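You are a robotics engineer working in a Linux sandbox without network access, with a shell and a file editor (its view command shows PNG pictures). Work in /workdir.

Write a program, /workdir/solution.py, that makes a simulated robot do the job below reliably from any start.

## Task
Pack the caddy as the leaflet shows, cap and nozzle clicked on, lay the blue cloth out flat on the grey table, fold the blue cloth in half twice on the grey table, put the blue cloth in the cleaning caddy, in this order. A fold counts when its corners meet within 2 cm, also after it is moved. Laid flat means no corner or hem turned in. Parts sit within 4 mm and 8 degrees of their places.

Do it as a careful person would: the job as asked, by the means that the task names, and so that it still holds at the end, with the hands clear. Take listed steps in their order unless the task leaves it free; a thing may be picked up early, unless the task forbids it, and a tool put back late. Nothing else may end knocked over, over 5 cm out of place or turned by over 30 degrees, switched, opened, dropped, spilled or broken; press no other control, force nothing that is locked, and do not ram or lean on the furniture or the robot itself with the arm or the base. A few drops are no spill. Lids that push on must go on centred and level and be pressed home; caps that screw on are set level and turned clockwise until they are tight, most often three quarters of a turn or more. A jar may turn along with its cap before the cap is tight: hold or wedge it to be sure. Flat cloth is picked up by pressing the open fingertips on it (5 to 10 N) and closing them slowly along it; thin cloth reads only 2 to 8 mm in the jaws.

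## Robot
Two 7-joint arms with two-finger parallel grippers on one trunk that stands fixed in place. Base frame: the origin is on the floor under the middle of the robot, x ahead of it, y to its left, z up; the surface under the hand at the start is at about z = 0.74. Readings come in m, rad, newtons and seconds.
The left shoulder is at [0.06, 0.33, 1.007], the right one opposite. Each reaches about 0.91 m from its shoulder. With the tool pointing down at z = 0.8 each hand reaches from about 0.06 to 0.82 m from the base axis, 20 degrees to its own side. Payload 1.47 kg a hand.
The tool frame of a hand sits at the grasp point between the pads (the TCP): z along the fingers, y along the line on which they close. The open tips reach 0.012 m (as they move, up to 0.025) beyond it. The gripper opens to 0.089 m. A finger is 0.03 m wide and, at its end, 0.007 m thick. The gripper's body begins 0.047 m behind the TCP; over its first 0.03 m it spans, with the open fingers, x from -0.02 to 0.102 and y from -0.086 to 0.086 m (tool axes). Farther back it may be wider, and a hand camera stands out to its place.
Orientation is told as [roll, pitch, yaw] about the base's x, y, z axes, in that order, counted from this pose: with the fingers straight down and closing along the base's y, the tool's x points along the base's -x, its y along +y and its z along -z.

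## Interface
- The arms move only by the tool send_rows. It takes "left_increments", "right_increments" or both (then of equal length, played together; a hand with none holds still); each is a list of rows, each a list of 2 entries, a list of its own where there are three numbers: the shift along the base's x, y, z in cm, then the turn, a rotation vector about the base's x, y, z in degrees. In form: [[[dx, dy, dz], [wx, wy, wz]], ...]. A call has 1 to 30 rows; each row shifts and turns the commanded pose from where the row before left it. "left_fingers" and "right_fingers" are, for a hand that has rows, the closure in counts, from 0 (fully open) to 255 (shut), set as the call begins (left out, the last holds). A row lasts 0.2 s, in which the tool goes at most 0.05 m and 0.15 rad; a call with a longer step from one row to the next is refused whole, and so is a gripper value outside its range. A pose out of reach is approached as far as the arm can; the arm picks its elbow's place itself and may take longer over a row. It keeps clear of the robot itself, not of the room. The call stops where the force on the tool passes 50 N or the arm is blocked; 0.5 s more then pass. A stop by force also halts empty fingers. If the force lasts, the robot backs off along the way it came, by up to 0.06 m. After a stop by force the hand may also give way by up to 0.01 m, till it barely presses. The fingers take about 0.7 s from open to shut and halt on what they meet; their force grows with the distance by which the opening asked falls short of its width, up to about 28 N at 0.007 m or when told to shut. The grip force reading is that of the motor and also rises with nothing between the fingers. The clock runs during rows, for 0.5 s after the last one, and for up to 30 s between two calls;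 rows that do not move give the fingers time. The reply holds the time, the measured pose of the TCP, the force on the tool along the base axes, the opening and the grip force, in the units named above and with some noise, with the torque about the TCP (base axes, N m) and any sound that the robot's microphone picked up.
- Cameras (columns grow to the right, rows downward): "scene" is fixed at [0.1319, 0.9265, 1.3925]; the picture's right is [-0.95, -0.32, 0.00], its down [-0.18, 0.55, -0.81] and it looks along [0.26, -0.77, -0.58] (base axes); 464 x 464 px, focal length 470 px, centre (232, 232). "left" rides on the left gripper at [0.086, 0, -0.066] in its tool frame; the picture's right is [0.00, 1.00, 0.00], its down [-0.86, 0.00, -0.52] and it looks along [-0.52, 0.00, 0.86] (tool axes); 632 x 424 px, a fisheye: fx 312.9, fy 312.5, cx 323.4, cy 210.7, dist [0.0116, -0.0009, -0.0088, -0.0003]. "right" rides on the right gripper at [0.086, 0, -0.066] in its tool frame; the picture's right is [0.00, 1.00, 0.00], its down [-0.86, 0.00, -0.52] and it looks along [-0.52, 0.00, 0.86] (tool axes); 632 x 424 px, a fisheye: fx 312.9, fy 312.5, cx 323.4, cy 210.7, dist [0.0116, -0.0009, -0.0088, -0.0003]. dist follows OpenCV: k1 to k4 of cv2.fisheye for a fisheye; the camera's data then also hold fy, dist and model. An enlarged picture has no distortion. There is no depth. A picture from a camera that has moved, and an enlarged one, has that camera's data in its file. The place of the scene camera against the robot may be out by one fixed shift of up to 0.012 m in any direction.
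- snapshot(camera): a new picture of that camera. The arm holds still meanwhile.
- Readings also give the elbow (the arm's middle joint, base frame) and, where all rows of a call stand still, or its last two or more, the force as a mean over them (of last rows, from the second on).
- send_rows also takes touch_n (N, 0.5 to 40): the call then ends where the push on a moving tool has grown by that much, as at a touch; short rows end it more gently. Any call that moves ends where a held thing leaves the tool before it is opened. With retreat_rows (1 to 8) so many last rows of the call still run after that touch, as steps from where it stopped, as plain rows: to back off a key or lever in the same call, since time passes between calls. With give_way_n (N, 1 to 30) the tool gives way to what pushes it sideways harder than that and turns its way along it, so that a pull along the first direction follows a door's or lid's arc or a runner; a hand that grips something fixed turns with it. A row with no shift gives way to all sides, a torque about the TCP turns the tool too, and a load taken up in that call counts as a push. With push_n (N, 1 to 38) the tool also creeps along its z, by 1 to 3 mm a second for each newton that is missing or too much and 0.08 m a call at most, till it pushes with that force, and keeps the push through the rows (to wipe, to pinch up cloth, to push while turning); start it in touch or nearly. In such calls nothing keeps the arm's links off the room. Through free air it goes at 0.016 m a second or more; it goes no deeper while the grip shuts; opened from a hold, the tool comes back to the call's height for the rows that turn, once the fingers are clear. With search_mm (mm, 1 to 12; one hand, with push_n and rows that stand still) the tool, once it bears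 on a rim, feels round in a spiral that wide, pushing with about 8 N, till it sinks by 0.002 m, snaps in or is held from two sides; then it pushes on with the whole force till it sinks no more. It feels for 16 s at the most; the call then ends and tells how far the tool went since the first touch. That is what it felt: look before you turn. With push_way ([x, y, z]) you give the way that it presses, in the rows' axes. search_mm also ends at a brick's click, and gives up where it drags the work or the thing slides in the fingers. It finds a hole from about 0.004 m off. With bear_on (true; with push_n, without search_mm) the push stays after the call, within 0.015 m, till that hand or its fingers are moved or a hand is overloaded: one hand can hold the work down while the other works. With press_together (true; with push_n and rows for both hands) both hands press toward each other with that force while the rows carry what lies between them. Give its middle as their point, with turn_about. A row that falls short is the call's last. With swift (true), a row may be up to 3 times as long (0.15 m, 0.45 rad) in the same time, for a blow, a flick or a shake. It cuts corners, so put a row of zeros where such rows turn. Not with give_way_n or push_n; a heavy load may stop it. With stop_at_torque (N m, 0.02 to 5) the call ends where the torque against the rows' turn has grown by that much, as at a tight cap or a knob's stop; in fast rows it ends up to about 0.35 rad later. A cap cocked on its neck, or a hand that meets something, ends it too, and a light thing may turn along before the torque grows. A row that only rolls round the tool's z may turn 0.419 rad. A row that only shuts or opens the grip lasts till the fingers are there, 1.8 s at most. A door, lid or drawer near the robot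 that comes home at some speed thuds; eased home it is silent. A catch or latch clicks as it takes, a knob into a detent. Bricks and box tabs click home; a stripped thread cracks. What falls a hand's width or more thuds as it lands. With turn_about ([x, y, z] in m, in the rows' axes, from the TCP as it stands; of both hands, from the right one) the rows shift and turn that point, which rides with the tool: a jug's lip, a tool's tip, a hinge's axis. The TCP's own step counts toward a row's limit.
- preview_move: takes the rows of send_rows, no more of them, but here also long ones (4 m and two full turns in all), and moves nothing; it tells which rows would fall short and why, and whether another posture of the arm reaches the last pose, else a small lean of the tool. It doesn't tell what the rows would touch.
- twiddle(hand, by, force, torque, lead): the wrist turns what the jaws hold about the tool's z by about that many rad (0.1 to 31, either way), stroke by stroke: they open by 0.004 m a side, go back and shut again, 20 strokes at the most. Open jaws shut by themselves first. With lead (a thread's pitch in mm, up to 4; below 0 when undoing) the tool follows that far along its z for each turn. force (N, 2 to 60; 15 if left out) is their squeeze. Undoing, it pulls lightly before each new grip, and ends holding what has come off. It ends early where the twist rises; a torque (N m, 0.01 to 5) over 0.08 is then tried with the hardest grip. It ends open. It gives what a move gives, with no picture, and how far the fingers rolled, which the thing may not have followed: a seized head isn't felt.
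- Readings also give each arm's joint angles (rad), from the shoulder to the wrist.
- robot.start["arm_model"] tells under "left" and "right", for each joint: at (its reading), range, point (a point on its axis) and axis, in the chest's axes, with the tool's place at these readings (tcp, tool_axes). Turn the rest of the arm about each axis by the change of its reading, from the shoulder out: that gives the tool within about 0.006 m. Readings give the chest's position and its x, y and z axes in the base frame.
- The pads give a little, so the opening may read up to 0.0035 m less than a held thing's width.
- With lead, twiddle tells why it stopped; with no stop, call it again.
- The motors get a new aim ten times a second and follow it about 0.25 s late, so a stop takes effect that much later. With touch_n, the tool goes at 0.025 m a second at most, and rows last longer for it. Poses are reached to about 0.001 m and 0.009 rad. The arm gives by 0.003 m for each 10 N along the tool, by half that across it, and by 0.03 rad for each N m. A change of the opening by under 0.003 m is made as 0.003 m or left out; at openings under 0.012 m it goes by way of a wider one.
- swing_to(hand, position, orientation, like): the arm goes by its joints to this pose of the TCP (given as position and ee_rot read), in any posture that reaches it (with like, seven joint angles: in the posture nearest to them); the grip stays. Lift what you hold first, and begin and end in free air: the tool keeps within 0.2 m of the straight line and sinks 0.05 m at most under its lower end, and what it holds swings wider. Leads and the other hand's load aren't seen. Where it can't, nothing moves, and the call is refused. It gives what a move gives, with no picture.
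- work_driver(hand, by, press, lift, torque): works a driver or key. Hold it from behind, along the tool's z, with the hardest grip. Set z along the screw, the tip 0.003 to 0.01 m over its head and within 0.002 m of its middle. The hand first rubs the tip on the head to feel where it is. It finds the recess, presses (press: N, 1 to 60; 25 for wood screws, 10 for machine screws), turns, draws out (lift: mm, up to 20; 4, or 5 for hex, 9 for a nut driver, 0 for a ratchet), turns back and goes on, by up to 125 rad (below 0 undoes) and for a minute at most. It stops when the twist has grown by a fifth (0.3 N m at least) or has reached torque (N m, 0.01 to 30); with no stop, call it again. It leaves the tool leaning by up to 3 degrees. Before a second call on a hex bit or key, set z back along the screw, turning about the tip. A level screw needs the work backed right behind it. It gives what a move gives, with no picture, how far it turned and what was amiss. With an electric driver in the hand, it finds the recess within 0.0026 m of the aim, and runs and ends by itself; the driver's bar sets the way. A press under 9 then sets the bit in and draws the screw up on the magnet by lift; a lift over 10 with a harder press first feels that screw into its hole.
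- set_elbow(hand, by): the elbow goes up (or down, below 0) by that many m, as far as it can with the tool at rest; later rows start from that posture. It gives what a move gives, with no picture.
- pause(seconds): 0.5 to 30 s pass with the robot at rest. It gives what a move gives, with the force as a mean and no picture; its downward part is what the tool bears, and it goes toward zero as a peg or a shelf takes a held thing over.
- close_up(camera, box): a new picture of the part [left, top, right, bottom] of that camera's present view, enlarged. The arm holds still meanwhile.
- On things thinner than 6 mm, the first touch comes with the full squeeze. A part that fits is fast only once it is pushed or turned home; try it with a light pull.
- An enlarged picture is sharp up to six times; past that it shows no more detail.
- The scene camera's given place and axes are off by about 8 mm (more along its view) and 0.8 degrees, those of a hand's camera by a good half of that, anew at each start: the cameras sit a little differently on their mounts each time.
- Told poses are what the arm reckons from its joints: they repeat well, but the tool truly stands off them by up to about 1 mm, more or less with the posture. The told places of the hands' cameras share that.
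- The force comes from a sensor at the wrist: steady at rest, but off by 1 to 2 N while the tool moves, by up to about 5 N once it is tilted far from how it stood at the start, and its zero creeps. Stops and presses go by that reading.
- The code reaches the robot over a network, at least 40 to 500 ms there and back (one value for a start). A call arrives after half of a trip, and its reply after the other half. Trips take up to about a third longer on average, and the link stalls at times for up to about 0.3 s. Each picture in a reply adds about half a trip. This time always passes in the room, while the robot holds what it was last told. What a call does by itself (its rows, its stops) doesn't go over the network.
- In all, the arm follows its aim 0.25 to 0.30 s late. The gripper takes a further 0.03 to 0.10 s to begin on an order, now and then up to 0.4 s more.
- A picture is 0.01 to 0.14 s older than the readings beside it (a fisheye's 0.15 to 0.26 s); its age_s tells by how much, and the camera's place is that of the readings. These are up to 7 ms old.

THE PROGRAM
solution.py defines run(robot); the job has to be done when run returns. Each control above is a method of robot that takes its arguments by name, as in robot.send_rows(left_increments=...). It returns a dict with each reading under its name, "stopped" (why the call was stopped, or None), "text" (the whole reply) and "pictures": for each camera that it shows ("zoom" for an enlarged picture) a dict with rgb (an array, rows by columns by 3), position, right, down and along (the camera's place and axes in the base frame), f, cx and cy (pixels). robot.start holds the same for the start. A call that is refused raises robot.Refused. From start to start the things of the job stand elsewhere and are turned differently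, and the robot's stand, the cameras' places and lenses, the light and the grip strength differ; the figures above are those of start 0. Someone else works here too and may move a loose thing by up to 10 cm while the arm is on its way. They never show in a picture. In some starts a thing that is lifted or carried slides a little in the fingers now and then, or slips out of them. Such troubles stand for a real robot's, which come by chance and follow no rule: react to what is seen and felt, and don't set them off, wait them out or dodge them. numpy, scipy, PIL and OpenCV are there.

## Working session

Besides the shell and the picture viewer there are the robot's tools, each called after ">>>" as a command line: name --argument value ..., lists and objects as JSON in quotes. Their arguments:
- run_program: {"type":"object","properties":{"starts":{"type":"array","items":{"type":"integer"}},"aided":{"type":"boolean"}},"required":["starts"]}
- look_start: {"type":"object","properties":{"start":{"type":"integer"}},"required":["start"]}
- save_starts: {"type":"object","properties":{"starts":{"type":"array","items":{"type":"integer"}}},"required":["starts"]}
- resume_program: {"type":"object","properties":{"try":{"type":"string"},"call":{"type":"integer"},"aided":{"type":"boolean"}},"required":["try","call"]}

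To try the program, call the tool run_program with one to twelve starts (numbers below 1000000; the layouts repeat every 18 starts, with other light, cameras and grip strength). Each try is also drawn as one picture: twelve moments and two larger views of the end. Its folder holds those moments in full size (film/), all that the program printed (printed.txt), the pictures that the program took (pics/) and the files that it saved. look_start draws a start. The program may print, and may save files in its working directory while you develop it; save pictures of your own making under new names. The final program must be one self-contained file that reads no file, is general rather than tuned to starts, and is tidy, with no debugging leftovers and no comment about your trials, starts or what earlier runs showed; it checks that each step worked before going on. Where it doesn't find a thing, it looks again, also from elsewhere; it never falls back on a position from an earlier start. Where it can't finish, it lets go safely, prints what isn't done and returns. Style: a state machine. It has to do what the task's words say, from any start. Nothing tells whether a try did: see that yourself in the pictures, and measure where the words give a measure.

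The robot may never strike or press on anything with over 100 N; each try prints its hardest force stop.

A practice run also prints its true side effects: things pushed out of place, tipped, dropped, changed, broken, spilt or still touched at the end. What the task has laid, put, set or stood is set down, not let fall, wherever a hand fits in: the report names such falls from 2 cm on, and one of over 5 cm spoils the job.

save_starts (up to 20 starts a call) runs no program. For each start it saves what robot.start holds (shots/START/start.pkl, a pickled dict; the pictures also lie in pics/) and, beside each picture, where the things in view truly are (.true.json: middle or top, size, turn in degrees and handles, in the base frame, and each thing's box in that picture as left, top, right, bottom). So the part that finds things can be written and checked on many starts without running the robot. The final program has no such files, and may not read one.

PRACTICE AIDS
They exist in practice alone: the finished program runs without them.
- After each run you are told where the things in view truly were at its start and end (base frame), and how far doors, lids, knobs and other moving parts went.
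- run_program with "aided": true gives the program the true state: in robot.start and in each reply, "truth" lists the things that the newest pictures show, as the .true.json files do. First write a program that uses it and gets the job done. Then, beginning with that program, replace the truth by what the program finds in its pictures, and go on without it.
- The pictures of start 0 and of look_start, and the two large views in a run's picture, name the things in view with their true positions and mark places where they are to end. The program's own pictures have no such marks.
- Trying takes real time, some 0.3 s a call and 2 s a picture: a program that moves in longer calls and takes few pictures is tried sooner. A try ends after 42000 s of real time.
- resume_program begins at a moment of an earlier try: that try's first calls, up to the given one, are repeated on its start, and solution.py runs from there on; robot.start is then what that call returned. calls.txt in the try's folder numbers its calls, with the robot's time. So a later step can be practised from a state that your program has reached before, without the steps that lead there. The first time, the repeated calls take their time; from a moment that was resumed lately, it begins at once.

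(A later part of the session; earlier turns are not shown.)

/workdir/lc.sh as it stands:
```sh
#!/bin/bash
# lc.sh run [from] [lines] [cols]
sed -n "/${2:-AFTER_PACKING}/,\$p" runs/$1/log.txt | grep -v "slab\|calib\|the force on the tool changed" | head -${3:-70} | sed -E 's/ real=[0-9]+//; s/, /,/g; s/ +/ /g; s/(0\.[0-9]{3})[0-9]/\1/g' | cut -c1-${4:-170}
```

```bash
cd /workdir && ./lc.sh 030_start2 "TAKE_FOLDED" 12 200; for s in 8 13 16; do echo "=== $s"; ./lc.sh 030_start$s AFTER_PACKING 90 180 | grep -v "^ pair -\|^ flat\|^ corner\|^ strip" | sed -E 's/gaps [0-9.]+ [0-9.]+ //'; done
```

```text
#272 t=638 TAKE_FOLDED gaps 88.8 88.8 apart 460 open 0.27 top 19 SPREAD xy 14 3d 22 [[-6,-3,1],[2,3,18],[8,-2,19],[-3,1,0]] at [191 3 740]
 holds [('r',5.3,0.768)]
#282 t=668 STOW_FOLDED gaps 88.8 5.3 apart 469 open 0.26 top 24 SPREAD xy 6 3d 6 [[-3,-3,4],[-1,3,3],[3,-2,1],[1,0,0]] at [194 5 760]
 stow way 23 own [-1. -1.] cam 113 ease 0.30
 holds [('r',4.4,1.149)]
#288 t=688 CHECK_STOWED gaps 88.8 35.2 apart 668 open 0.26 top 41 SPREAD xy 25 3d 29 [[10,5,8],[-8,-7,15],[-14,-2,17],[10,3,0]] at [ 584 -257 764]
#290 t=695 FINISH gaps 88.8 88.8 apart 663 open 0.26 top 41 SPREAD xy 25 3d 29 [[10,5,8],[-8,-7,15],[-14,-2,17],[10,3,0]] at [ 584 -257 764]
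GIVEUP dev limit
=== 8
#137 t=338 AFTER_PACKING apart 1229 open 0.28 top 72 C [[477,78,1],[372,5,1],[369,-109,1],[568,27,6]]
#137 t=338 FIND_CORNERS apart 1229 open 0.28 top 72 C [[477,78,1],[372,5,1],[369,-109,1],[568,27,6]]
#140 t=344 WIDEN_GAP apart 299 open 0.28 top 72 C [[477,78,1],[372,5,1],[369,-109,1],[568,27,6]]
#145 t=362 FIND_CORNERS apart 903 open 0.28 top 72 C [[477,78,1],[372,5,1],[369,-109,1],[568,27,6]]
 pair 1.00 way 1 C3[-2 0] s0.58 / C2[3 1] s0.81 hem 361
#150 t=366 TAKE_CORNERS apart 300 open 0.28 top 72 C [[477,78,1],[372,5,1],[369,-109,1],[568,27,6]]
 holds [('l',2.5,0.766)]
 holds [('r',2.5,0.767)]
#156 t=382 HANG_CLOTH apart 197 open 0.28 top 66 C [[477,79,1],[372,6,1],[380,-96,2],[554,24,1]]
#158 t=388 DRAW_OUT apart 319 open 0.07 top 368 C [[229,215,32],[213,-118,33],[226,-142,352],[227,210,352]]
#160 t=394 CHECK_FLAT apart 315 open 0.96 top 17 C [[314,215,1],[286,-132,1],[635,-141,1],[633,209,2]]
 quad len [331 346 359 354] dents [ 1 13 4 1] tips [ 2 1 14 5] ['C3[-5 0]','C0[-17 -5]','C1[-16 -2]','C2[-6 -4]'] #163
#163 t=399 FIND_CORNERS apart 397 open 0.96 top 17 C [[314,215,1],[286,-132,1],[635,-141,1],[633,209,2]]
 pair 1.01 way 1 C3[-4 1] s0.61 / C2[3 2] s0.72 hem 347
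#168 t=403 TAKE_CORNERS apart 299 open 0.96 top 17 C [[314,215,1],[286,-132,1],[635,-141,1],[633,209,2]]
 holds [('l',2.5,0.766)]
 holds [('r',2.5,0.767)]
#174 t=420 HANG_CLOTH apart 313 open 0.94 top 18 C [[301,218,1],[305,-132,1],[622,-140,1],[620,209,2]]
#176 t=426 DRAW_OUT apart 323 open 0.05 top 370 C [[233,214,31],[228,-131,34],[227,-148,352],[226,211,354]]
#178 t=433 CHECK_FLAT apart 320 open 0.98 top 6 C [[281,216,1],[283,-134,1],[633,-145,1],[634,208,2]]
 quad len [352 347 353 355] dents [1 6 3 1] tips [1 3 7 4] ['C3[-5 -1]','C0[-5 -5]','C1[-8 -2]','C2[-5 -3]'] #181
#181 t=437 FIRST_FOLD apart 398 open 0.98 top 6 C [[281,216,1],[283,-134,1],[633,-145,1],[634,208,2]]
 holds [('l',2.5,0.766)]
 holds [('r',2.5,0.766)]
#190 t=460 CLOSE_FIRST_FOLD apart 306 open 0.57 top 96 C [[316,63,81],[646,-27,78],[630,-141,3],[288,-51,7]]
 square C3[-5 -3] s0.46 #191
 square C2[-1 2] s0.86 #192
#194 t=465 CHECK_FIRST_FOLD apart 307 open 0.52 top 7 MISS 2 4 [ 2 0 -1] [ 4 -2 -2]
 quad len [178 358 175 357] dents [0 1 2 2] tips [2 3 2 3] ['--','C0[-4 -2]','C2[-1 1]','--'] #197
#197 t=471 SECOND_FOLD apart 349 open 0.52 top 7 MISS 2 4 [ 2 0 -1] [ 4 -2 -2]
 holds [('l',7.7,0.766),('r',8.7,0.768)]
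#204 t=489 CLOSE_SECOND_FOLD apart 124 open 0.46 top 22 MISS 2 13 [ 2 0 -1] [ -1 -2 -13]
 square C0[-4 2] s0.37 #206
#209 t=499 CHECK_SECOND_FOLD apart 247 open 0.27 top 19 SPREAD xy 9 3d 17 [[-2,3,2],[-3,-3,13],[3,-5,15],[0,4,0]] at [282 -51 741]
 quad len [181 183 183 178] dents [4 2 0 2] tips [3 6 3 2] ['--','--','C1[-7 -1]','--'] #212
#212 t=505 PUSH_TO_EDGE apart 371 open 0.27 top 19 SPREAD xy 9 3d 17 [[-2,3,2],[-3,-3,13],[3,-5,15],[0,4,0]] at [282 -51 741]
 REP patting gap 0.0 z 0.772 open 0.27 top 19 SPREAD xy 9 3d 10 [[-1,3,2],[-4,-3,3],[2,-5,5],[1,4,0]] at [280 -51 741]
 REP patted gap 0.0 z 0.873 open 0.27 top 19 SPREAD xy 9 3d 14 [[-1,3,2],[-3,-3,10],[3,-5,11],[1,4,0]] at [281 -51 741]
#216 t=520 CHECK_SECOND_FOLD apart 398 open 0.27 top 19 SPREAD xy 9 3d 14 [[-1,3,2],[-3,-3,10],[3,-5,11],[1,4,0]] at [281 -51 741]
 quad len [181 183 184 178] dents [4 2 0 2] tips [3 6 2 2] ['--','--','C1[-6 -1]','--'] #219
#219 t=527 PUSH_TO_EDGE apart 378 open 0.27 top 19 SPREAD xy 9 3d 14 [[-1,3,2],[-3,-3,10],[3,-5,11],[1,4,0]] at [281 -51 741]
#223 t=538 CHECK_SECOND_FOLD apart 418 open 0.27 top 21 SPREAD xy 9 3d 14 [[-1,3,2],[-3,-2,10],[3,-5,11],[2,4,0]] at [194 -18 741]
 quad len [180 184 179 178] dents [4 2 1 2] tips [4 6 2 3] ['--','--','C1[-6 -2]','--'] #226
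#226 t=540 TAKE_FOLDED apart 428 open 0.27 top 21 SPREAD xy 9 3d 14 [[-1,3,2],[-3,-2,10],[3,-5,11],[2,4,0]] at [194 -18 741]
 holds [('r',9.9,0.763)]
#236 t=566 STOW_FOLDED apart 492 open 0.27 top 21 SPREAD xy 9 3d 11 [[0,3,3],[-3,-2,7],[0,-5,6],[2,4,0]] at [194 -18 742]
 stow way 82 own [-1. -1.] cam -7 ease 0.19
 holds [('r',3.1,1.1488)]
#243 t=590 CHECK_STOWED apart 559 open 0.30 top 69 C [[440,-223,19],[457,-210,8],[462,-207,6],[498,-523,69]]
#245 t=593 FINISH apart 658 open 0.30 top 69 C [[440,-223,19],[457,-210,8],[462,-207,6],[498,-523,69]]
 change_posture left [0.249 0.640 1.0195] [-1.031 -0.386 0.009 2.271 0.003 1.257 -0.428]
 change_posture right [ 0.250 -0.640 1.02 ] [-1.026 -0.387 0.005 2.271 0.002 1.258 -0.424]
=== 13
#142 t=363 AFTER_PACKING apart 651 open 0.23 top 77 C [[403,55,1],[338,-37,1],[352,-171,1],[481,6,1]]
#142 t=363 FIND_CORNERS apart 651 open 0.23 top 77 C [[403,55,1],[338,-37,1],[352,-171,1],[481,6,1]]
 pair 1.08 way 1 C3[-1 0] s0.87 / C2[ 0 -1] s0.63 hem 311
#147 t=373 TAKE_CORNERS apart 300 open 0.23 top 77 C [[403,55,1],[338,-37,1],[352,-171,1],[481,6,1]]
 holds [('l',2.4,0.766)]
 holds [('r',2.4,0.766)]
#153 t=389 HANG_CLOTH apart 174 open 0.23 top 72 C [[401,59,1],[338,-34,1],[359,-157,1],[472,-4,0]]
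#155 t=395 DRAW_OUT apart 323 open 0.07 top 369 C [[213,188,32],[239,-145,34],[247,-166,353],[221,173,344]]
#157 t=401 CHECK_FLAT apart 320 open 0.99 top 8 C [[262,195,1],[302,-149,1],[652,-122,1],[613,226,1]]
 quad len [352 346 351 355] dents [7 3 4 4] tips [7 2 7 3] ['C3[0 4]','C0[ 2 -4]','C1[-2 -4]','C2[-3 0]'] #160
#160 t=406 FIRST_FOLD apart 389 open 0.99 top 8 C [[262,195,1],[302,-149,1],[652,-122,1],[613,226,1]]
 holds [('l',2.4,0.766)]
 holds [('r',2.4,0.766)]
#169 t=431 CLOSE_FIRST_FOLD apart 308 open 0.56 top 96 C [[277,95,80],[616,42,81],[612,-74,2],[268,-16,20]]
 square C3[-5 -5] s-1.33 #170
 square C2[0 1] s0.80 #171
#173 t=435 CHECK_FIRST_FOLD apart 307 open 0.52 top 9 MISS 2 3 [-1 2 -1] [ 1 -3 -2]
 quad len [358 178 356 175] dents [3 1 1 2] tips [4 4 2 3] ['--','--','C3[-1 -1]','C1[3 0]'] #176
#176 t=441 SECOND_FOLD apart 390 open 0.52 top 9 MISS 2 3 [-1 2 -1] [ 1 -3 -2]
 holds [('l',7.5,0.766),('r',6.5,0.767)]
#183 t=457 CLOSE_SECOND_FOLD apart 124 open 0.46 top 22 MISS 2 6 [-1 2 -1] [-1 -2 -6]
 square C3[-2 0] s-0.15 #185
#188 t=466 CHECK_SECOND_FOLD apart 246 open 0.26 top 17 SPREAD xy 4 3d 12 [[0,-2,2],[0,2,12],[2,1,12],[-1,0,0]] at [263 -27 741]
 quad len [177 178 178 180] dents [1 1 1 1] tips [2 3 2 1] ['--','--','C3[-2 -1]','--'] #191
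#191 t=472 PUSH_TO_EDGE apart 411 open 0.26 top 17 SPREAD xy 4 3d 12 [[0,-2,2],[0,2,12],[2,1,12],[-1,0,0]] at [263 -27 741]
#195 t=483 CHECK_SECOND_FOLD apart 446 open 0.26 top 18 SPREAD xy 5 3d 12 [[0,-3,2],[0,2,12],[2,1,12],[-1,0,0]] at [185 -21 741]
 quad len [175 179 177 180] dents [1 1 1 1] tips [1 3 3 1] ['--','--','C3[-3 -2]','--'] #198
#198 t=485 TAKE_FOLDED apart 450 open 0.26 top 18 SPREAD xy 5 3d 12 [[0,-3,2],[0,2,12],[2,1,12],[-1,0,0]] at [185 -21 741]
 #204 send_rows TEXT right hand out of reach,approached as far as the arm can: row 1 (row 1: the arm would meet the robot's body; short by 0.004 m and 0.0 rad)
 holds [('r',2.4,0.766)]
#208 t=510 STOW_FOLDED apart 488 open 0.26 top 19 SPREAD xy 10 3d 20 [[4,-1,1],[0,1,19],[1,-1,19],[-6,0,0]] at [194 -21 740]
 stow way 73 own [ 1. -1.] cam -16 ease 0.30
 holds [('r',2.4,1.1506)]
#215 t=533 CHECK_STOWED apart 583 open 0.35 top 69 MISS 75 8 [-73 0 -19] [7 2 5]
 change_posture right [ 0.427 -0.328 1.0206] [ 0.005 -0.651 0. 2.573 -0.003 0.874 0.007]
#219 t=539 FINISH apart 662 open 0.35 top 69 MISS 75 8 [-73 0 -19] [7 2 5]
 change_posture left [0.249 0.640 1.0202] [-1.037 -0.387 0.012 2.269 0.005 1.258 -0.428]
=== 16
#135 t=313 AFTER_PACKING apart 948 open 0.27 top 70 C [[472,16,1],[422,-83,1],[406,-220,1],[557,-29,2]]
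#135 t=313 FIND_CORNERS apart 948 open 0.27 top 70 C [[472,16,1],[422,-83,1],[406,-220,1],[557,-29,2]]
 single True ('right','C2[-1 1] s0.78','end',array([574,-69]),'to',array([ 499,-359, 885]))
#140 t=319 SLIDE_CORNER apart 299 open 0.27 top 70 C [[472,16,1],[422,-83,1],[406,-220,1],[557,-29,2]]
#146 t=333 FIND_CORNERS apart 329 open 0.30 top 66 C [[478,11,1],[418,-82,1],[369,-230,1],[558,-29,2]]
 pair 1.22 way 1 C3[-1 0] s0.83 / C2[0 1] s0.75 hem 358
#151 t=335 TAKE_CORNERS apart 300 open 0.30 top 66 C [[478,11,1],[418,-82,1],[369,-230,1],[558,-29,2]]
 holds [('l',2.4,0.766)]
 holds [('r',2.4,0.766)]
#157 t=351 HANG_CLOTH apart 228 open 0.29 top 63 C [[479,10,1],[417,-82,1],[373,-215,2],[547,-39,1]]
#159 t=357 DRAW_OUT apart 325 open 0.08 top 371 C [[207,177,32],[216,-155,42],[226,-181,355],[236,162,343]]
#161 t=363 CHECK_FLAT apart 322 open 0.98 top 8 C [[279,179,1],[288,-166,1],[634,-178,1],[631,174,1]]
 quad len [352 344 351 355] dents [5 6 2 3] tips [6 2 8 2] ['C3[-1 3]','C0[ 0 -3]','C1[-6 -2]','C2[-1 0]'] #164
#164 t=366 FIRST_FOLD apart 452 open 0.98 top 8 C [[279,179,1],[288,-166,1],[634,-178,1],[631,174,1]]
 holds [('l',2.4,0.766)]
 holds [('r',2.9,0.766)]
#173 t=388 CLOSE_FIRST_FOLD apart 304 open 0.56 top 96 C [[315,61,81],[644,-26,81],[638,-137,4],[298,-53,19]]
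 square C3[-6 -5] s-1.26 #174
 square C2[-3 -2] s0.35 #175
#177 t=393 CHECK_FIRST_FOLD apart 305 open 0.51 top 8 MISS 2 6 [ 1 2 -1] [ 5 -3 -2]
 quad len [178 355 174 357] dents [1 1 2 2] tips [4 1 2 3] ['--','C0[-1 0]','C2[0 2]','--'] #180
#180 t=399 SECOND_FOLD apart 437 open 0.51 top 8 MISS 2 6 [ 1 2 -1] [ 5 -3 -2]
 holds [('l',7.6,0.766),('r',6.5,0.766)]
#187 t=414 CLOSE_SECOND_FOLD apart 125 open 0.47 top 21 MISS 3 5 [ 2 2 -1] [ 0 -2 -5]
 square C0[-3 2] s0.25 #189
#192 t=422 CHECK_SECOND_FOLD apart 247 open 0.26 top 20 SPREAD xy 6 3d 16 [[-2,0,3],[0,0,13],[4,-2,15],[-1,2,0]] at [290 -60 741]
 quad len [178 178 180 180] dents [0 2 0 1] tips [3 2 3 1] ['--','--','C0[-3 -1]','--'] #195
#195 t=428 PUSH_TO_EDGE apart 455 open 0.26 top 20 SPREAD xy 6 3d 16 [[-2,0,3],[0,0,13],[4,-2,15],[-1,2,0]] at [290 -60 741]
 REP patting gap 0.0 z 0.772 open 0.26 top 20 SPREAD xy 4 3d 6 [[-1,0,2],[-2,0,3],[2,-2,5],[0,2,0]] at [289 -60 741]
 REP patted gap 0.0 z 0.872 open 0.26 top 20 SPREAD xy 4 3d 12 [[-2,0,2],[-1,0,10],[3,-2,11],[-1,2,0]] at [290 -60 741]
#199 t=443 CHECK_SECOND_FOLD apart 402 open 0.26 top 20 SPREAD xy 4 3d 12 [[-2,0,2],[-1,0,10],[3,-2,11],[-1,2,0]] at [290 -60 741]
 quad len [178 178 180 180] dents [0 2 0 1] tips [2 2 2 2] ['--','--','C0[-3 -1]','--'] #202
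#202 t=449 PUSH_TO_EDGE apart 457 open 0.26 top 20 SPREAD xy 4 3d 12 [[-2,0,2],[-1,0,10],[3,-2,11],[-1,2,0]] at [290 -60 741]
#206 t=459 CHECK_SECOND_FOLD apart 497 open 0.26 top 20 SPREAD xy 5 3d 11 [[-2,1,3],[-1,0,10],[3,-2,10],[-1,2,0]] at [186 -37 741]
 quad len [176 178 177 181] dents [0 2 1 1] tips [2 2 2 3] ['--','--','C0[-4 -2]','--'] #209
#209 t=461 TAKE_FOLDED apart 507 open 0.26 top 20 SPREAD xy 5 3d 11 [[-2,1,3],[-1,0,10],[3,-2,10],[-1,2,0]] at [186 -37 741]
 #215 send_rows TEXT right hand out of reach,approached as far as the arm can: row 1 (row 1: the arm would meet the robot's body; short by 0.004 m and 0.0 rad)
 holds [('r',4.3,0.768)]
#219 t=484 STOW_FOLDED apart 497 open 0.25 top 32 SPREAD xy 21 3d 35 [[13,0,3],[-8,1,31],[-6,0,31],[1,-1,0]] at [194 -35 741]
 stow way -6 own [ 1. -1.] cam 83 ease 0.30
 holds [('r',4.0,1.1504)]
#225 t=504 CHECK_STOWED apart 874 open 0.25 top 44 SPREAD xy 73 3d 76 [[9,1,0],[19,-8,25],[21,-3,23],[-50,10,0]] at [ 580 -471 746]
#227 t=510 FINISH apart 805 open 0.25 top 44 SPREAD xy 73 3d 76 [[9,1,0],[19,-8,25],[21,-3,23],[-50,10,0]] at [ 580 -471 746]
```

```bash
cd /workdir && for s in 1 3 4 11 12; do echo "=== $s"; ./lc.sh 030_start$s AFTER_PACKING 46 170 | grep -v "^ pair -\|^ flat\|^ corner\|^ strip" | sed -E 's/gaps [0-9.]+ [0-9.]+ //'; done
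```

```text
=== 1
#153 t=364 AFTER_PACKING apart 1192 open 0.24 top 76 C [[445,136,1],[406,23,1],[403,-119,1],[537,71,2]]
#153 t=364 FIND_CORNERS apart 1192 open 0.24 top 76 C [[445,136,1],[406,23,1],[403,-119,1],[537,71,2]]
 single True ('right','C2[-3 0] s0.79','end',array([518, 68]),'to',array([ 531,-232, 885]))
#158 t=368 SLIDE_CORNER apart 300 open 0.24 top 76 C [[445,136,1],[406,23,1],[403,-119,1],[537,71,2]]
#158 t=368 FIND_CORNERS apart 300 open 0.24 top 76 C [[445,136,1],[406,23,1],[403,-119,1],[537,71,2]]
 single True ('right','C2[-3 0] s0.76','end',array([518, 67]),'to',array([ 530,-232, 885]))
#163 t=375 SLIDE_CORNER apart 299 open 0.24 top 76 C [[445,136,1],[406,23,1],[403,-119,1],[537,71,2]]
#163 t=375 FIND_CORNERS apart 299 open 0.24 top 76 C [[445,136,1],[406,23,1],[403,-119,1],[537,71,2]]
 single True ('right','-- s-0.56','end',array([445, 83]),'to',array([ 676,-108, 885]))
#167 t=375 TAKE_CORNERS apart 299 open 0.24 top 76 C [[445,136,1],[406,23,1],[403,-119,1],[537,71,2]]
#169 t=390 FIND_CORNERS apart 323 open 0.24 top 76 C [[445,136,1],[406,23,1],[403,-119,1],[537,71,2]]
 single True ('left','-- s-0.50','end',array([557, 4]),'to',array([438,280,885]))
#174 t=394 TAKE_CORNERS apart 300 open 0.24 top 76 C [[445,136,1],[406,23,1],[403,-119,1],[537,71,2]]
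 holds [('l',2.4,0.770)]
#179 t=410 UNROLL_HEM apart 366 open 0.25 top 52 C [[453,144,1],[408,25,1],[403,-120,1],[536,75,2]]
 holds [('l',2.4,0.881)]
#181 t=417 FIND_HEM_END apart 386 open 0.25 top 141 C [[422,291,87],[489,168,1],[450,-36,4],[536,262,1]]
 hemend unroll_hem [('l','-- s-0.50')] #182
#182 t=417 UNROLL_HEM apart 386 open 0.25 top 141 C [[422,290,87],[489,168,1],[450,-36,4],[536,262,1]]
 holds [('l',2.4,0.884)]
#183 t=420 FIND_HEM_END apart 431 open 0.25 top 144 C [[417,354,98],[464,218,1],[459,12,5],[500,324,22]]
 hemend unroll_hem [('l','-- s-0.50')] #184
#184 t=420 UNROLL_HEM apart 431 open 0.25 top 145 C [[411,337,87],[464,218,1],[459,12,5],[500,324,22]]
#184 t=420 PUT_CORNER_DOWN apart 431 open 0.25 top 145 C [[411,337,87],[464,218,1],[459,12,5],[500,324,22]]
#186 t=425 FIND_CORNERS apart 291 open 0.24 top 41 C [[494,74,15],[430,182,1],[521,-6,4],[477,194,1]]
#189 t=427 FIND_CORNERS apart 300 open 0.24 top 41 C [[494,74,15],[430,182,1],[521,-6,4],[477,194,1]]
GIVEUP dev limit
=== 3
#124 t=303 AFTER_PACKING apart 1055 open 0.25 top 67 C [[404,68,1],[307,9,1],[276,-135,1],[471,-32,1]]
#124 t=303 FIND_CORNERS apart 1055 open 0.25 top 67 C [[404,68,1],[307,9,1],[276,-135,1],[471,-32,1]]
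 single True ('right','C2[1 0] s0.83','end',array([457,-14]),'to',array([ 351,-295, 885]))
#129 t=309 TAKE_CORNERS apart 301 open 0.25 top 67 C [[404,68,1],[307,9,1],[276,-135,1],[471,-32,1]]
 holds [('r',3.2,0.766)]
#134 t=326 UNROLL_HEM apart 367 open 0.24 top 65 C [[404,68,1],[307,10,1],[285,-118,1],[471,-32,1]]
 holds [('r',2.9,0.880)]
#136 t=333 FIND_HEM_END apart 391 open 0.29 top 133 C [[416,-20,1],[348,-93,1],[343,-314,116],[503,-144,12]]
 hemend unroll_hem [('r','-- s0.83')] #137
#137 t=333 UNROLL_HEM apart 391 open 0.29 top 133 C [[416,-20,1],[348,-93,1],[343,-314,116],[503,-144,12]]
 holds [('r',2.9,0.885)]
#138 t=335 FIND_HEM_END apart 435 open 0.28 top 138 C [[412,-78,1],[339,-140,1],[328,-358,121],[483,-208,12]]
 hemend unroll_hem [('r','-- s0.83')] #139
#139 t=335 UNROLL_HEM apart 435 open 0.28 top 138 C [[412,-78,1],[339,-140,1],[328,-359,121],[483,-208,12]]
#139 t=335 PUT_CORNER_DOWN apart 435 open 0.28 top 138 C [[412,-78,1],[339,-140,1],[328,-359,121],[483,-208,12]]
#141 t=341 FIND_CORNERS apart 301 open 0.25 top 64 C [[417,-77,1],[341,-135,1],[248,-134,6],[473,-214,12]]
#144 t=344 FIND_CORNERS apart 299 open 0.25 top 64 C [[417,-77,1],[341,-135,1],[247,-134,6],[473,-214,12]]
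 single True ('left','-- s-0.25','end',array([ 469,-232]),'to',array([412, 62,885]))
#149 t=351 TAKE_CORNERS apart 300 open 0.25 top 64 C [[417,-77,1],[341,-135,1],[247,-134,6],[473,-214,12]]
 holds [('l',7.2,0.768)]
#154 t=372 UNROLL_HEM apart 361 open 0.24 top 50 C [[391,-54,29],[344,-128,0],[250,-105,1],[475,-192,12]]
 holds [('l',2.9,0.880)]
#156 t=379 FIND_HEM_END apart 400 open 0.30 top 135 C [[459,98,120],[441,-34,1],[282,-122,21],[491,56,15]]
 hemend unroll_hem [('l','-- s-0.25')] #157
#157 t=379 UNROLL_HEM apart 400 open 0.30 top 135 C [[455,101,120],[441,-34,1],[282,-122,21],[491,56,15]]
 holds [('l',2.9,0.884)]
#158 t=381 FIND_HEM_END apart 444 open 0.32 top 139 C [[451,144,124],[432,23,1],[273,-95,20],[469,123,18]]
 hemend unroll_hem [('l','-- s-0.25')] #159
#159 t=381 UNROLL_HEM apart 444 open 0.32 top 140 C [[450,145,124],[432,23,1],[273,-95,20],[468,123,18]]
#159 t=381 PUT_CORNER_DOWN apart 444 open 0.32 top 140 C [[450,145,124],[432,23,1],[273,-95,20],[468,123,18]]
#161 t=386 FIND_CORNERS apart 309 open 0.29 top 65 C [[347,-128,20],[408,6,1],[299,-178,21],[430,-48,6]]
#164 t=389 FIND_CORNERS apart 301 open 0.30 top 45 C [[350,-130,2],[408,6,1],[300,-177,21],[430,-48,6]]
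 single True ('right','C2[-4 0] s0.01','end',array([478, -2]),'to',array([ 388,-288, 885]))
#169 t=396 TAKE_CORNERS apart 299 open 0.30 top 45 C [[350,-130,2],[408,6,1],[300,-177,21],[430,-48,6]]
GIVEUP dev limit
=== 4
#143 t=332 AFTER_PACKING apart 942 open 0.26 top 73 C [[447,132,1],[374,61,1],[345,-113,1],[520,69,2]]
#143 t=332 FIND_CORNERS apart 942 open 0.26 top 73 C [[447,132,1],[374,61,1],[345,-113,1],[520,69,2]]
 single True ('right','C2[0 0] s0.15','end',array([525, 33]),'to',array([ 431,-252, 885]))
#148 t=336 TAKE_CORNERS apart 299 open 0.26 top 73 C [[447,132,1],[374,61,1],[345,-113,1],[520,69,2]]
 holds [('r',2.7,0.766)]
#153 t=350 UNROLL_HEM apart 379 open 0.25 top 71 C [[446,132,2],[374,61,1],[355,-97,5],[521,70,2]]
 holds [('r',2.3,0.879)]
#155 t=356 FIND_HEM_END apart 394 open 0.28 top 135 C [[464,44,1],[421,-37,1],[426,-265,118],[576,-88,3]]
 hemend take_corners [('r','-- s0.15'),('l','C0[-1 0] s0.51')] #156
#156 t=356 TAKE_CORNERS apart 394 open 0.28 top 135 C [[464,44,1],[421,-37,1],[426,-265,118],[576,-88,3]]
 holds [('l',0.0,0.768)]
 holds [('l',0.0,0.769)]
#168 t=378 UNROLL_HEM apart 290 open 0.29 top 135 C [[522,41,1],[455,-21,1],[426,-265,118],[587,-105,3]]
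 holds [('r',2.3,0.885)]
#170 t=384 FIND_HEM_END apart 444 open 0.29 top 141 C [[511,-2,1],[451,-62,1],[413,-309,124],[592,-140,1]]
 hemend take_corners [('r','-- s0.15'),('l','C0[-2 0] s0.70')] #171
#171 t=384 TAKE_CORNERS apart 444 open 0.29 top 141 C [[511,-2,1],[451,-62,1],[413,-309,124],[592,-140,1]]
 holds [('l',0.0,0.767)]
 holds [('l',0.0,0.767)]
#183 t=406 UNROLL_HEM apart 301 open 0.29 top 141 C [[565,-18,1],[492,-59,1],[413,-309,124],[608,-166,2]]
#183 t=406 PUT_CORNER_DOWN apart 301 open 0.29 top 141 C [[565,-18,1],[492,-59,1],[413,-309,124],[608,-166,2]]
#185 t=412 FIND_CORNERS apart 188 open 0.26 top 58 C [[566,-20,1],[492,-59,1],[337,-119,7],[594,-175,10]]
#188 t=417 FIND_CORNERS apart 299 open 0.26 top 58 C [[566,-20,1],[492,-59,1],[337,-119,7],[594,-175,10]]
 single True ('right','C3[2 3] s0.05','end',array([ 350,-146]),'to',array([ 593,-322, 885]))
#193 t=421 SLIDE_CORNER apart 301 open 0.26 top 58 C [[566,-20,1],[492,-59,1],[337,-119,7],[594,-175,10]]
#193 t=421 FIND_CORNERS apart 301 open 0.26 top 58 C [[566,-20,1],[492,-59,1],[337,-119,7],[594,-175,10]]
 single True ('left','C0[-2 1] s0.41','end',array([ 349,-125]),'to',array([511,128,885]))
#198 t=434 TAKE_CORNERS apart 300 open 0.26 top 58 C [[566,-20,1],[492,-59,1],[337,-119,7],[594,-175,10]]
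 holds [('l',0.8,0.768)]
 holds [('l',0.0,0.768)]
#210 t=468 FIND_CORNERS apart 369 open 0.28 top 55 C [[581,12,1],[506,-31,1],[338,-118,6],[602,-171,5]]
 single True ('left','C0[-2 1] s0.42','end',array([ 365,-115]),'to',array([514,145,885]))
#216 t=476 TAKE_CORNERS apart 300 open 0.28 top 55 C [[581,12,1],[506,-31,1],[338,-118,6],[602,-171,5]]
GIVEUP dev limit
=== 11
#141 t=300 AFTER_PACKING apart 1164 open 0.25 top 71 C [[395,85,1],[307,3,1],[332,-136,1],[456,43,1]]
#141 t=300 FIND_CORNERS apart 1164 open 0.25 top 71 C [[395,85,1],[307,3,1],[332,-136,1],[456,43,1]]
 single True ('right','C2[-2 0] s0.70','end',array([459, 43]),'to',array([ 454,-257, 885]))
#146 t=305 TAKE_CORNERS apart 300 open 0.25 top 71 C [[395,85,1],[307,3,1],[332,-136,1],[456,43,1]]
 holds [('r',2.4,0.766)]
#151 t=316 UNROLL_HEM apart 380 open 0.25 top 69 C [[395,84,1],[307,3,1],[338,-119,1],[457,44,1]]
 holds [('r',2.4,0.879)]
#153 t=323 FIND_HEM_END apart 408 open 0.27 top 131 C [[454,7,4],[374,-71,1],[451,-275,114],[525,-42,6]]
 hemend take_corners [('r','-- s0.70'),('l','C0[-1 1] s0.65')] #154
#154 t=323 TAKE_CORNERS apart 408 open 0.27 top 131 C [[454,7,3],[374,-71,1],[451,-275,114],[525,-42,6]]
 holds [('l',2.7,0.767)]
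#159 t=332 HANG_CLOTH apart 273 open 0.26 top 131 C [[443,10,5],[375,-70,1],[451,-275,115],[520,-41,6]]
#161 t=339 DRAW_OUT apart 349 open 0.17 top 387 C [[227,194,357],[221,84,195],[226,-189,355],[260,80,215]]
#163 t=345 CHECK_FLAT apart 345 open 0.41 top 34 C [[602,204,1],[450,83,1],[596,-197,1],[402,21,1]]
 quad None #168
#168 t=351 FIND_CORNERS apart 483 open 0.41 top 34 C [[602,204,1],[450,83,1],[596,-197,1],[402,21,1]]
 pair 0.63 way -1 C0[-3 0] s0.61 / C3[0 0] s0.55 hem 310
 pair 0.25 way -1 C3[-2 0] s0.52 / C2[ 7 -6] s0.23 hem 324
#173 t=355 TAKE_CORNERS apart 299 open 0.41 top 34 C [[602,204,1],[450,83,1],[596,-197,1],[402,21,1]]
 holds [('l',3.5,0.767)]
 holds [('r',2.4,0.766)]
#179 t=375 HANG_CLOTH apart 233 open 0.39 top 30 C [[605,186,1],[446,92,2],[578,-189,1],[412,11,1]]
#181 t=379 DRAW_OUT apart 293 open 0.12 top 375 C [[708,155,349],[686,-88,322],[715,-130,62],[709,-164,352]]
#183 t=385 CHECK_FLAT apart 288 open 0.43 top 47 C [[303,149,1],[330,-90,1],[635,-119,15],[302,-160,1]]
 quad None #188
#188 t=390 FIND_CORNERS apart 437 open 0.43 top 47 C [[303,149,1],[330,-90,1],[635,-119,15],[302,-160,1]]
 single True ('right','C3[-1 0] s0.66','end',array([303, 99]),'to',array([ 161,-165, 885]))
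#193 t=394 TAKE_CORNERS apart 299 open 0.43 top 47 C [[303,149,1],[330,-90,1],[635,-119,15],[302,-160,1]]
 holds [('r',2.4,0.766)]
#198 t=407 UNROLL_HEM apart 380 open 0.41 top 45 C [[303,150,1],[329,-89,1],[621,-136,15],[319,-161,1]]
 holds [('r',2.4,0.881)]
#200 t=414 FIND_HEM_END apart 381 open 0.27 top 133 C [[166,69,-10],[227,-26,5],[179,-46,-73],[150,-182,117]]
 hemend unroll_hem [('r','-- s0.66')] #201
#201 t=414 UNROLL_HEM apart 381 open 0.27 top 133 C [[166,69,-11],[227,-26,5],[181,-46,-73],[150,-181,117]]
 holds [('r',2.4,0.884)]
#202 t=416 FIND_HEM_END apart 425 open 0.28 top 136 C [[168,30,-12],[211,-74,2],[191,-135,-109],[129,-223,120]]
=== 12
#138 t=297 AFTER_PACKING apart 886 open 0.26 top 78 C [[510,71,1],[452,-34,1],[469,-177,1],[566,43,7]]
#138 t=297 FIND_CORNERS apart 886 open 0.26 top 78 C [[510,71,1],[452,-34,1],[469,-177,1],[566,43,7]]
 pair 0.36 way 1 C3[2 1] s0.10 / C2[1 0] s0.78 hem 343
 single True ('right','C2[1 0] s0.78','end',array([458, 66]),'to',array([ 318,-199, 885]))
#143 t=302 TAKE_CORNERS apart 301 open 0.26 top 78 C [[510,71,1],[452,-34,1],[469,-177,1],[566,43,7]]
 holds [('r',2.4,0.765)]
#148 t=317 UNROLL_HEM apart 389 open 0.26 top 78 C [[511,70,1],[452,-34,1],[486,-171,1],[566,43,7]]
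 holds [('r',2.4,0.880)]
#150 t=323 FIND_HEM_END apart 382 open 0.23 top 129 C [[503,13,8],[406,-47,1],[308,-215,115],[464,-111,8]]
 hemend unroll_hem [('r','-- s0.78')] #151
#151 t=323 UNROLL_HEM apart 382 open 0.23 top 129 C [[503,13,9],[406,-47,1],[308,-215,115],[464,-111,8]]
 holds [('r',2.4,0.885)]
#152 t=325 FIND_HEM_END apart 426 open 0.23 top 133 C [[469,-30,9],[378,-97,1],[287,-257,120],[436,-166,8]]
 hemend take_corners [('r','-- s0.78'),('l','-- s0.32')] #153
#153 t=325 TAKE_CORNERS apart 426 open 0.23 top 133 C [[469,-30,9],[378,-97,1],[287,-257,120],[436,-166,8]]
 holds [('l',1.7,0.769)]
#158 t=341 HANG_CLOTH apart 273 open 0.23 top 134 C [[455,-19,19],[370,-91,1],[287,-257,120],[436,-166,8]]
 #159 send_rows STOP stopped in row 3 (left hand): the held thing left the tool; the commanded pose is now the measured one
#160 t=360 DRAW_OUT apart 350 open 0.15 top 370 C [[578,-99,1],[735,-140,66],[711,-190,356],[710,-228,57]]
#162 t=366 CHECK_FLAT apart 346 open 0.32 top 61 C [[532,-107,1],[624,-144,29],[304,-181,4],[642,-230,8]]
 quad None #167
#167 t=372 FIND_CORNERS apart 340 open 0.32 top 61 C [[532,-107,1],[624,-144,29],[304,-181,4],[642,-230,8]]
 single False
#172 t=375 FIND_CORNERS apart 300 open 0.32 top 61 C [[532,-107,1],[624,-144,29],[304,-181,4],[642,-230,8]]
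 single False
#177 t=381 FIND_CORNERS apart 299 open 0.32 top 61 C [[532,-107,1],[624,-144,29],[304,-181,4],[642,-230,8]]
 single False
#181 t=381 FIND_CORNERS apart 299 open 0.32 top 61 C [[532,-107,1],[624,-144,29],[304,-181,4],[642,-230,8]]
 single False
#185 t=381 FIND_CORNERS apart 299 open 0.32 top 61 C [[532,-107,1],[624,-144,29],[304,-181,4],[642,-230,8]]
GIVEUP dev limit
```

```bash
cd /workdir; cat exp/r7.py; cat exp/rs.py; ls exp
```

```text
def slide(j,q,over):
    h='left'; fwd=q.normal(-heading(0)); c0=q.centre; z=TABLE+tip_length(FULL_GAP)+.0015; R=tool_axes(0)
    far=[q.corner(heading(a)).point for a in(.8,-.8)]; near=[q.corner(-heading(a)).point for a in(.8,-.8)]
    depth=((far[0]+far[1]-near[0]-near[1])/2)@-fwd; mid=(far[0]+far[1])/2; R0=tool_axes(azimuth_of(-fwd))
    p=at_height(mid-.027*fwd,z); j.hover({h:(p,R0)}); j.go({h:[(p+.02*UP,R0),(p,R0),(p,R0)]},.02)
    end=np.array([NEAR_EDGE-over+depth+.015,mid[1]+.5*fwd[1]*(mid[0]-.36),z]); touch=at_height(mid-.015*fwd,z)
    j.go({h:[(touch,R0),(touch+.6*(end-touch),R),(end,R)]},.012); say('depth',depth); rep(j,'pushed')
    j.shift([h],[.012*heading(0),.012*heading(0)+.12*UP])
def edge_grip(j,corner,lean=38,gap=.06,inside=.011,pics=True):
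    b=j.body; h='right'; f=heading(0); R=turn(np.radians(lean)*np.cross(f,UP))@tool_axes(-np.pi/2); y=corner[1]+inside; xc=corner[0]
    def pose(x,z,g=gap): return by_tip(np.array([x,y,z]),R,g,-f),R
    t=np.tan(np.radians(lean)); x1=xc-.003; zlow=.726
    j.travel({h:pose(x1-.03,.82)},gaps={h:gap})
    j.go({h:[pose(x1-.012,.76),pose(x1-.002,.746)]},.02)
    j.go({h:[pose(x1,.7415),pose(min(x1+(.7415-zlow)*t+.002,.196),zlow),pose(.197,zlow+.002)]},.005,touch_n=4); say('tip',mm(b.at(h)-pose(.197,zlow+.002)[0])); rep(j,'under')
    if pics: j.cameras.look(h,corner,.05)
    j.go({h:[pose(.1975,.742),pose(.203,.744)]},.006); rep(j,'raised')
    if pics: j.cameras.look(h,corner,.05)
    for g in(.04,.02,0): j.go({h:[pose(.203,.744,max(g,.006))]},gap=g)
    rep(j,'shut')
    if pics: j.cameras.look(h,corner,.05)
    return R
def stow(j,R,tilt=40,back=25,pics=True):
    b=j.body; h='right'; f=heading(0); p=b.at(h); V=tool_axes(-np.pi/2,np.radians(tilt)); d=unit([1,1,0])
    j.go({h:[(p+.03*UP+.005*f,R),(p+.15*UP+.08*d,V),(p+.28*UP+.15*d,V)]},.03); rep(j,'up')
    if pics: zoom(b,'scene',b.at(h)-.1*UP,70)
    caddy=j.room.slabs[CADDY]; tray=caddy.place([0,-.045,0]); L=.225; opts=[]
    for x,flip in product((1,-1),repeat=2):
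        way=unit(caddy.place([x,-1,0])-caddy.centre); R1=tool_axes(azimuth_of(way)+flip*np.pi/2,np.radians(tilt)); end=tray+(.124-.03)*way; z=.765+L; aside=.02*unit(tray-caddy.centre)
        R2=turn(np.radians(back)*np.cross(UP,way))@R1; R2=R2 if R2[:,2]@way<0 else turn(-np.radians(back)*np.cross(UP,way))@R1
        opts.append(([(at_height(end+t*way+a*aside,zz),r) for t,zz,a,r in[(-L-.01,z+.05,1,R1),(-L-.01,z,1,R1),(-L+.02,z-.025,1,R1),(-L+.07,z-.06,.8,R1),(-.03,.815,0,R2),(.005,.785,0,R2)]],way,(x,flip)))
    eases=j.planner().ease([{h:o[0]} for o in opts],.04); route,way,y=opts[int(np.argmax(eases))]; say('eases',eases,[o[2] for o in opts])
    b.follow({h:b.rows_along(h,b.way_round(h,*route[0]),.035)}); b.still([h],2); rep(j,'over')
    j.go({h:route},.025); rep(j,'in')
    if pics: j.cameras.look(h)
    j.shift([h],[.012*way+.004*UP,.03*way+.03*UP,.03*way+.08*UP],.015,.035); rep(j,'released')
    j.travel({h:overhead(*tray[:2],1.08,20)},gaps={h:FULL_GAP}); j.outline(h,tray,.17); rep(j,'end')
def experiment(robot):
    j=restore(robot,'025_start%d'%START,Folder); b=j.body; pack_virtual(j); rep(j,'start')
    slide(j,j.look_at_folded(.15),.017); j.cloth_centre=at_height(truth('blue cloth')['centre'],TABLE)
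    corner=j.look_at_folded(.15).corner(unit([-1,-1,0])).point; say('corner',corner); j.travel({'left':overhead(.42,.36)})
    stow(j,edge_grip(j,corner)); pickle.dump(_VIEWS,open('views.pkl','wb'))
def restore(robot,run,cls):
    d='/workdir/runs/%s/'%run; V=pickle.load(open(d+'views.pkl','rb')); calls=pickle.load(open(d+'calls.pkl','rb'))
    if 'arm_model' not in robot.start: robot.start['arm_model']=pickle.load(open('/workdir/shots/0/start.pkl','rb'))['arm_model']
    robot.start.setdefault('pictures',{})['scene']=robot.snapshot(camera='scene')['pictures']['scene']
    j=cls(robot); _LAST[0]=robot.start
    for n,h,tool,gap,m,g,T in V: j.cameras.mounts[h],j.cameras.greys[h]=m,g
    for h in HANDS: j.cameras.lenses[h]=View(j.cameras.picture(h),j.body.pose(h),j.cameras.mounts[h],j.cameras.greys[h])
    for c in calls:
        for slab,name in((CADDY,'cleaning caddy'),(BOARD,'parts board')):
            t=truth(name,c[3]) if c[3].get('truth') else None
            if t and slab not in j.room.slabs: j.room.lay(Laid(slab,at_height(t['centre'],slab.top),np.radians(t['yaw'])))
    j.cloth_centre=at_height(truth('blue cloth')['centre'],TABLE); j.room.cloth_top=TABLE+.03; j.t0=j.body.reading['time_s']
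    return j
def pack_virtual(j):
    for q in PARTS: j.room.parts[q]=seat_of(q,j.room); j.room.packed.add(q)
c1.py
c2.py
cl.py
d1.py
e1.py
e10.py
e11.py
e2.py
e3.py
e4.py
e5.py
e6.py
e7.py
e8.py
e9.py
full.py
lib10.py
lib11.py
lib8.py
m1.py
p1.py
r1.py
r2.py
r3.py
r4.py
r5.py
r6.py
r7.py
rlib.py
rs.py
```

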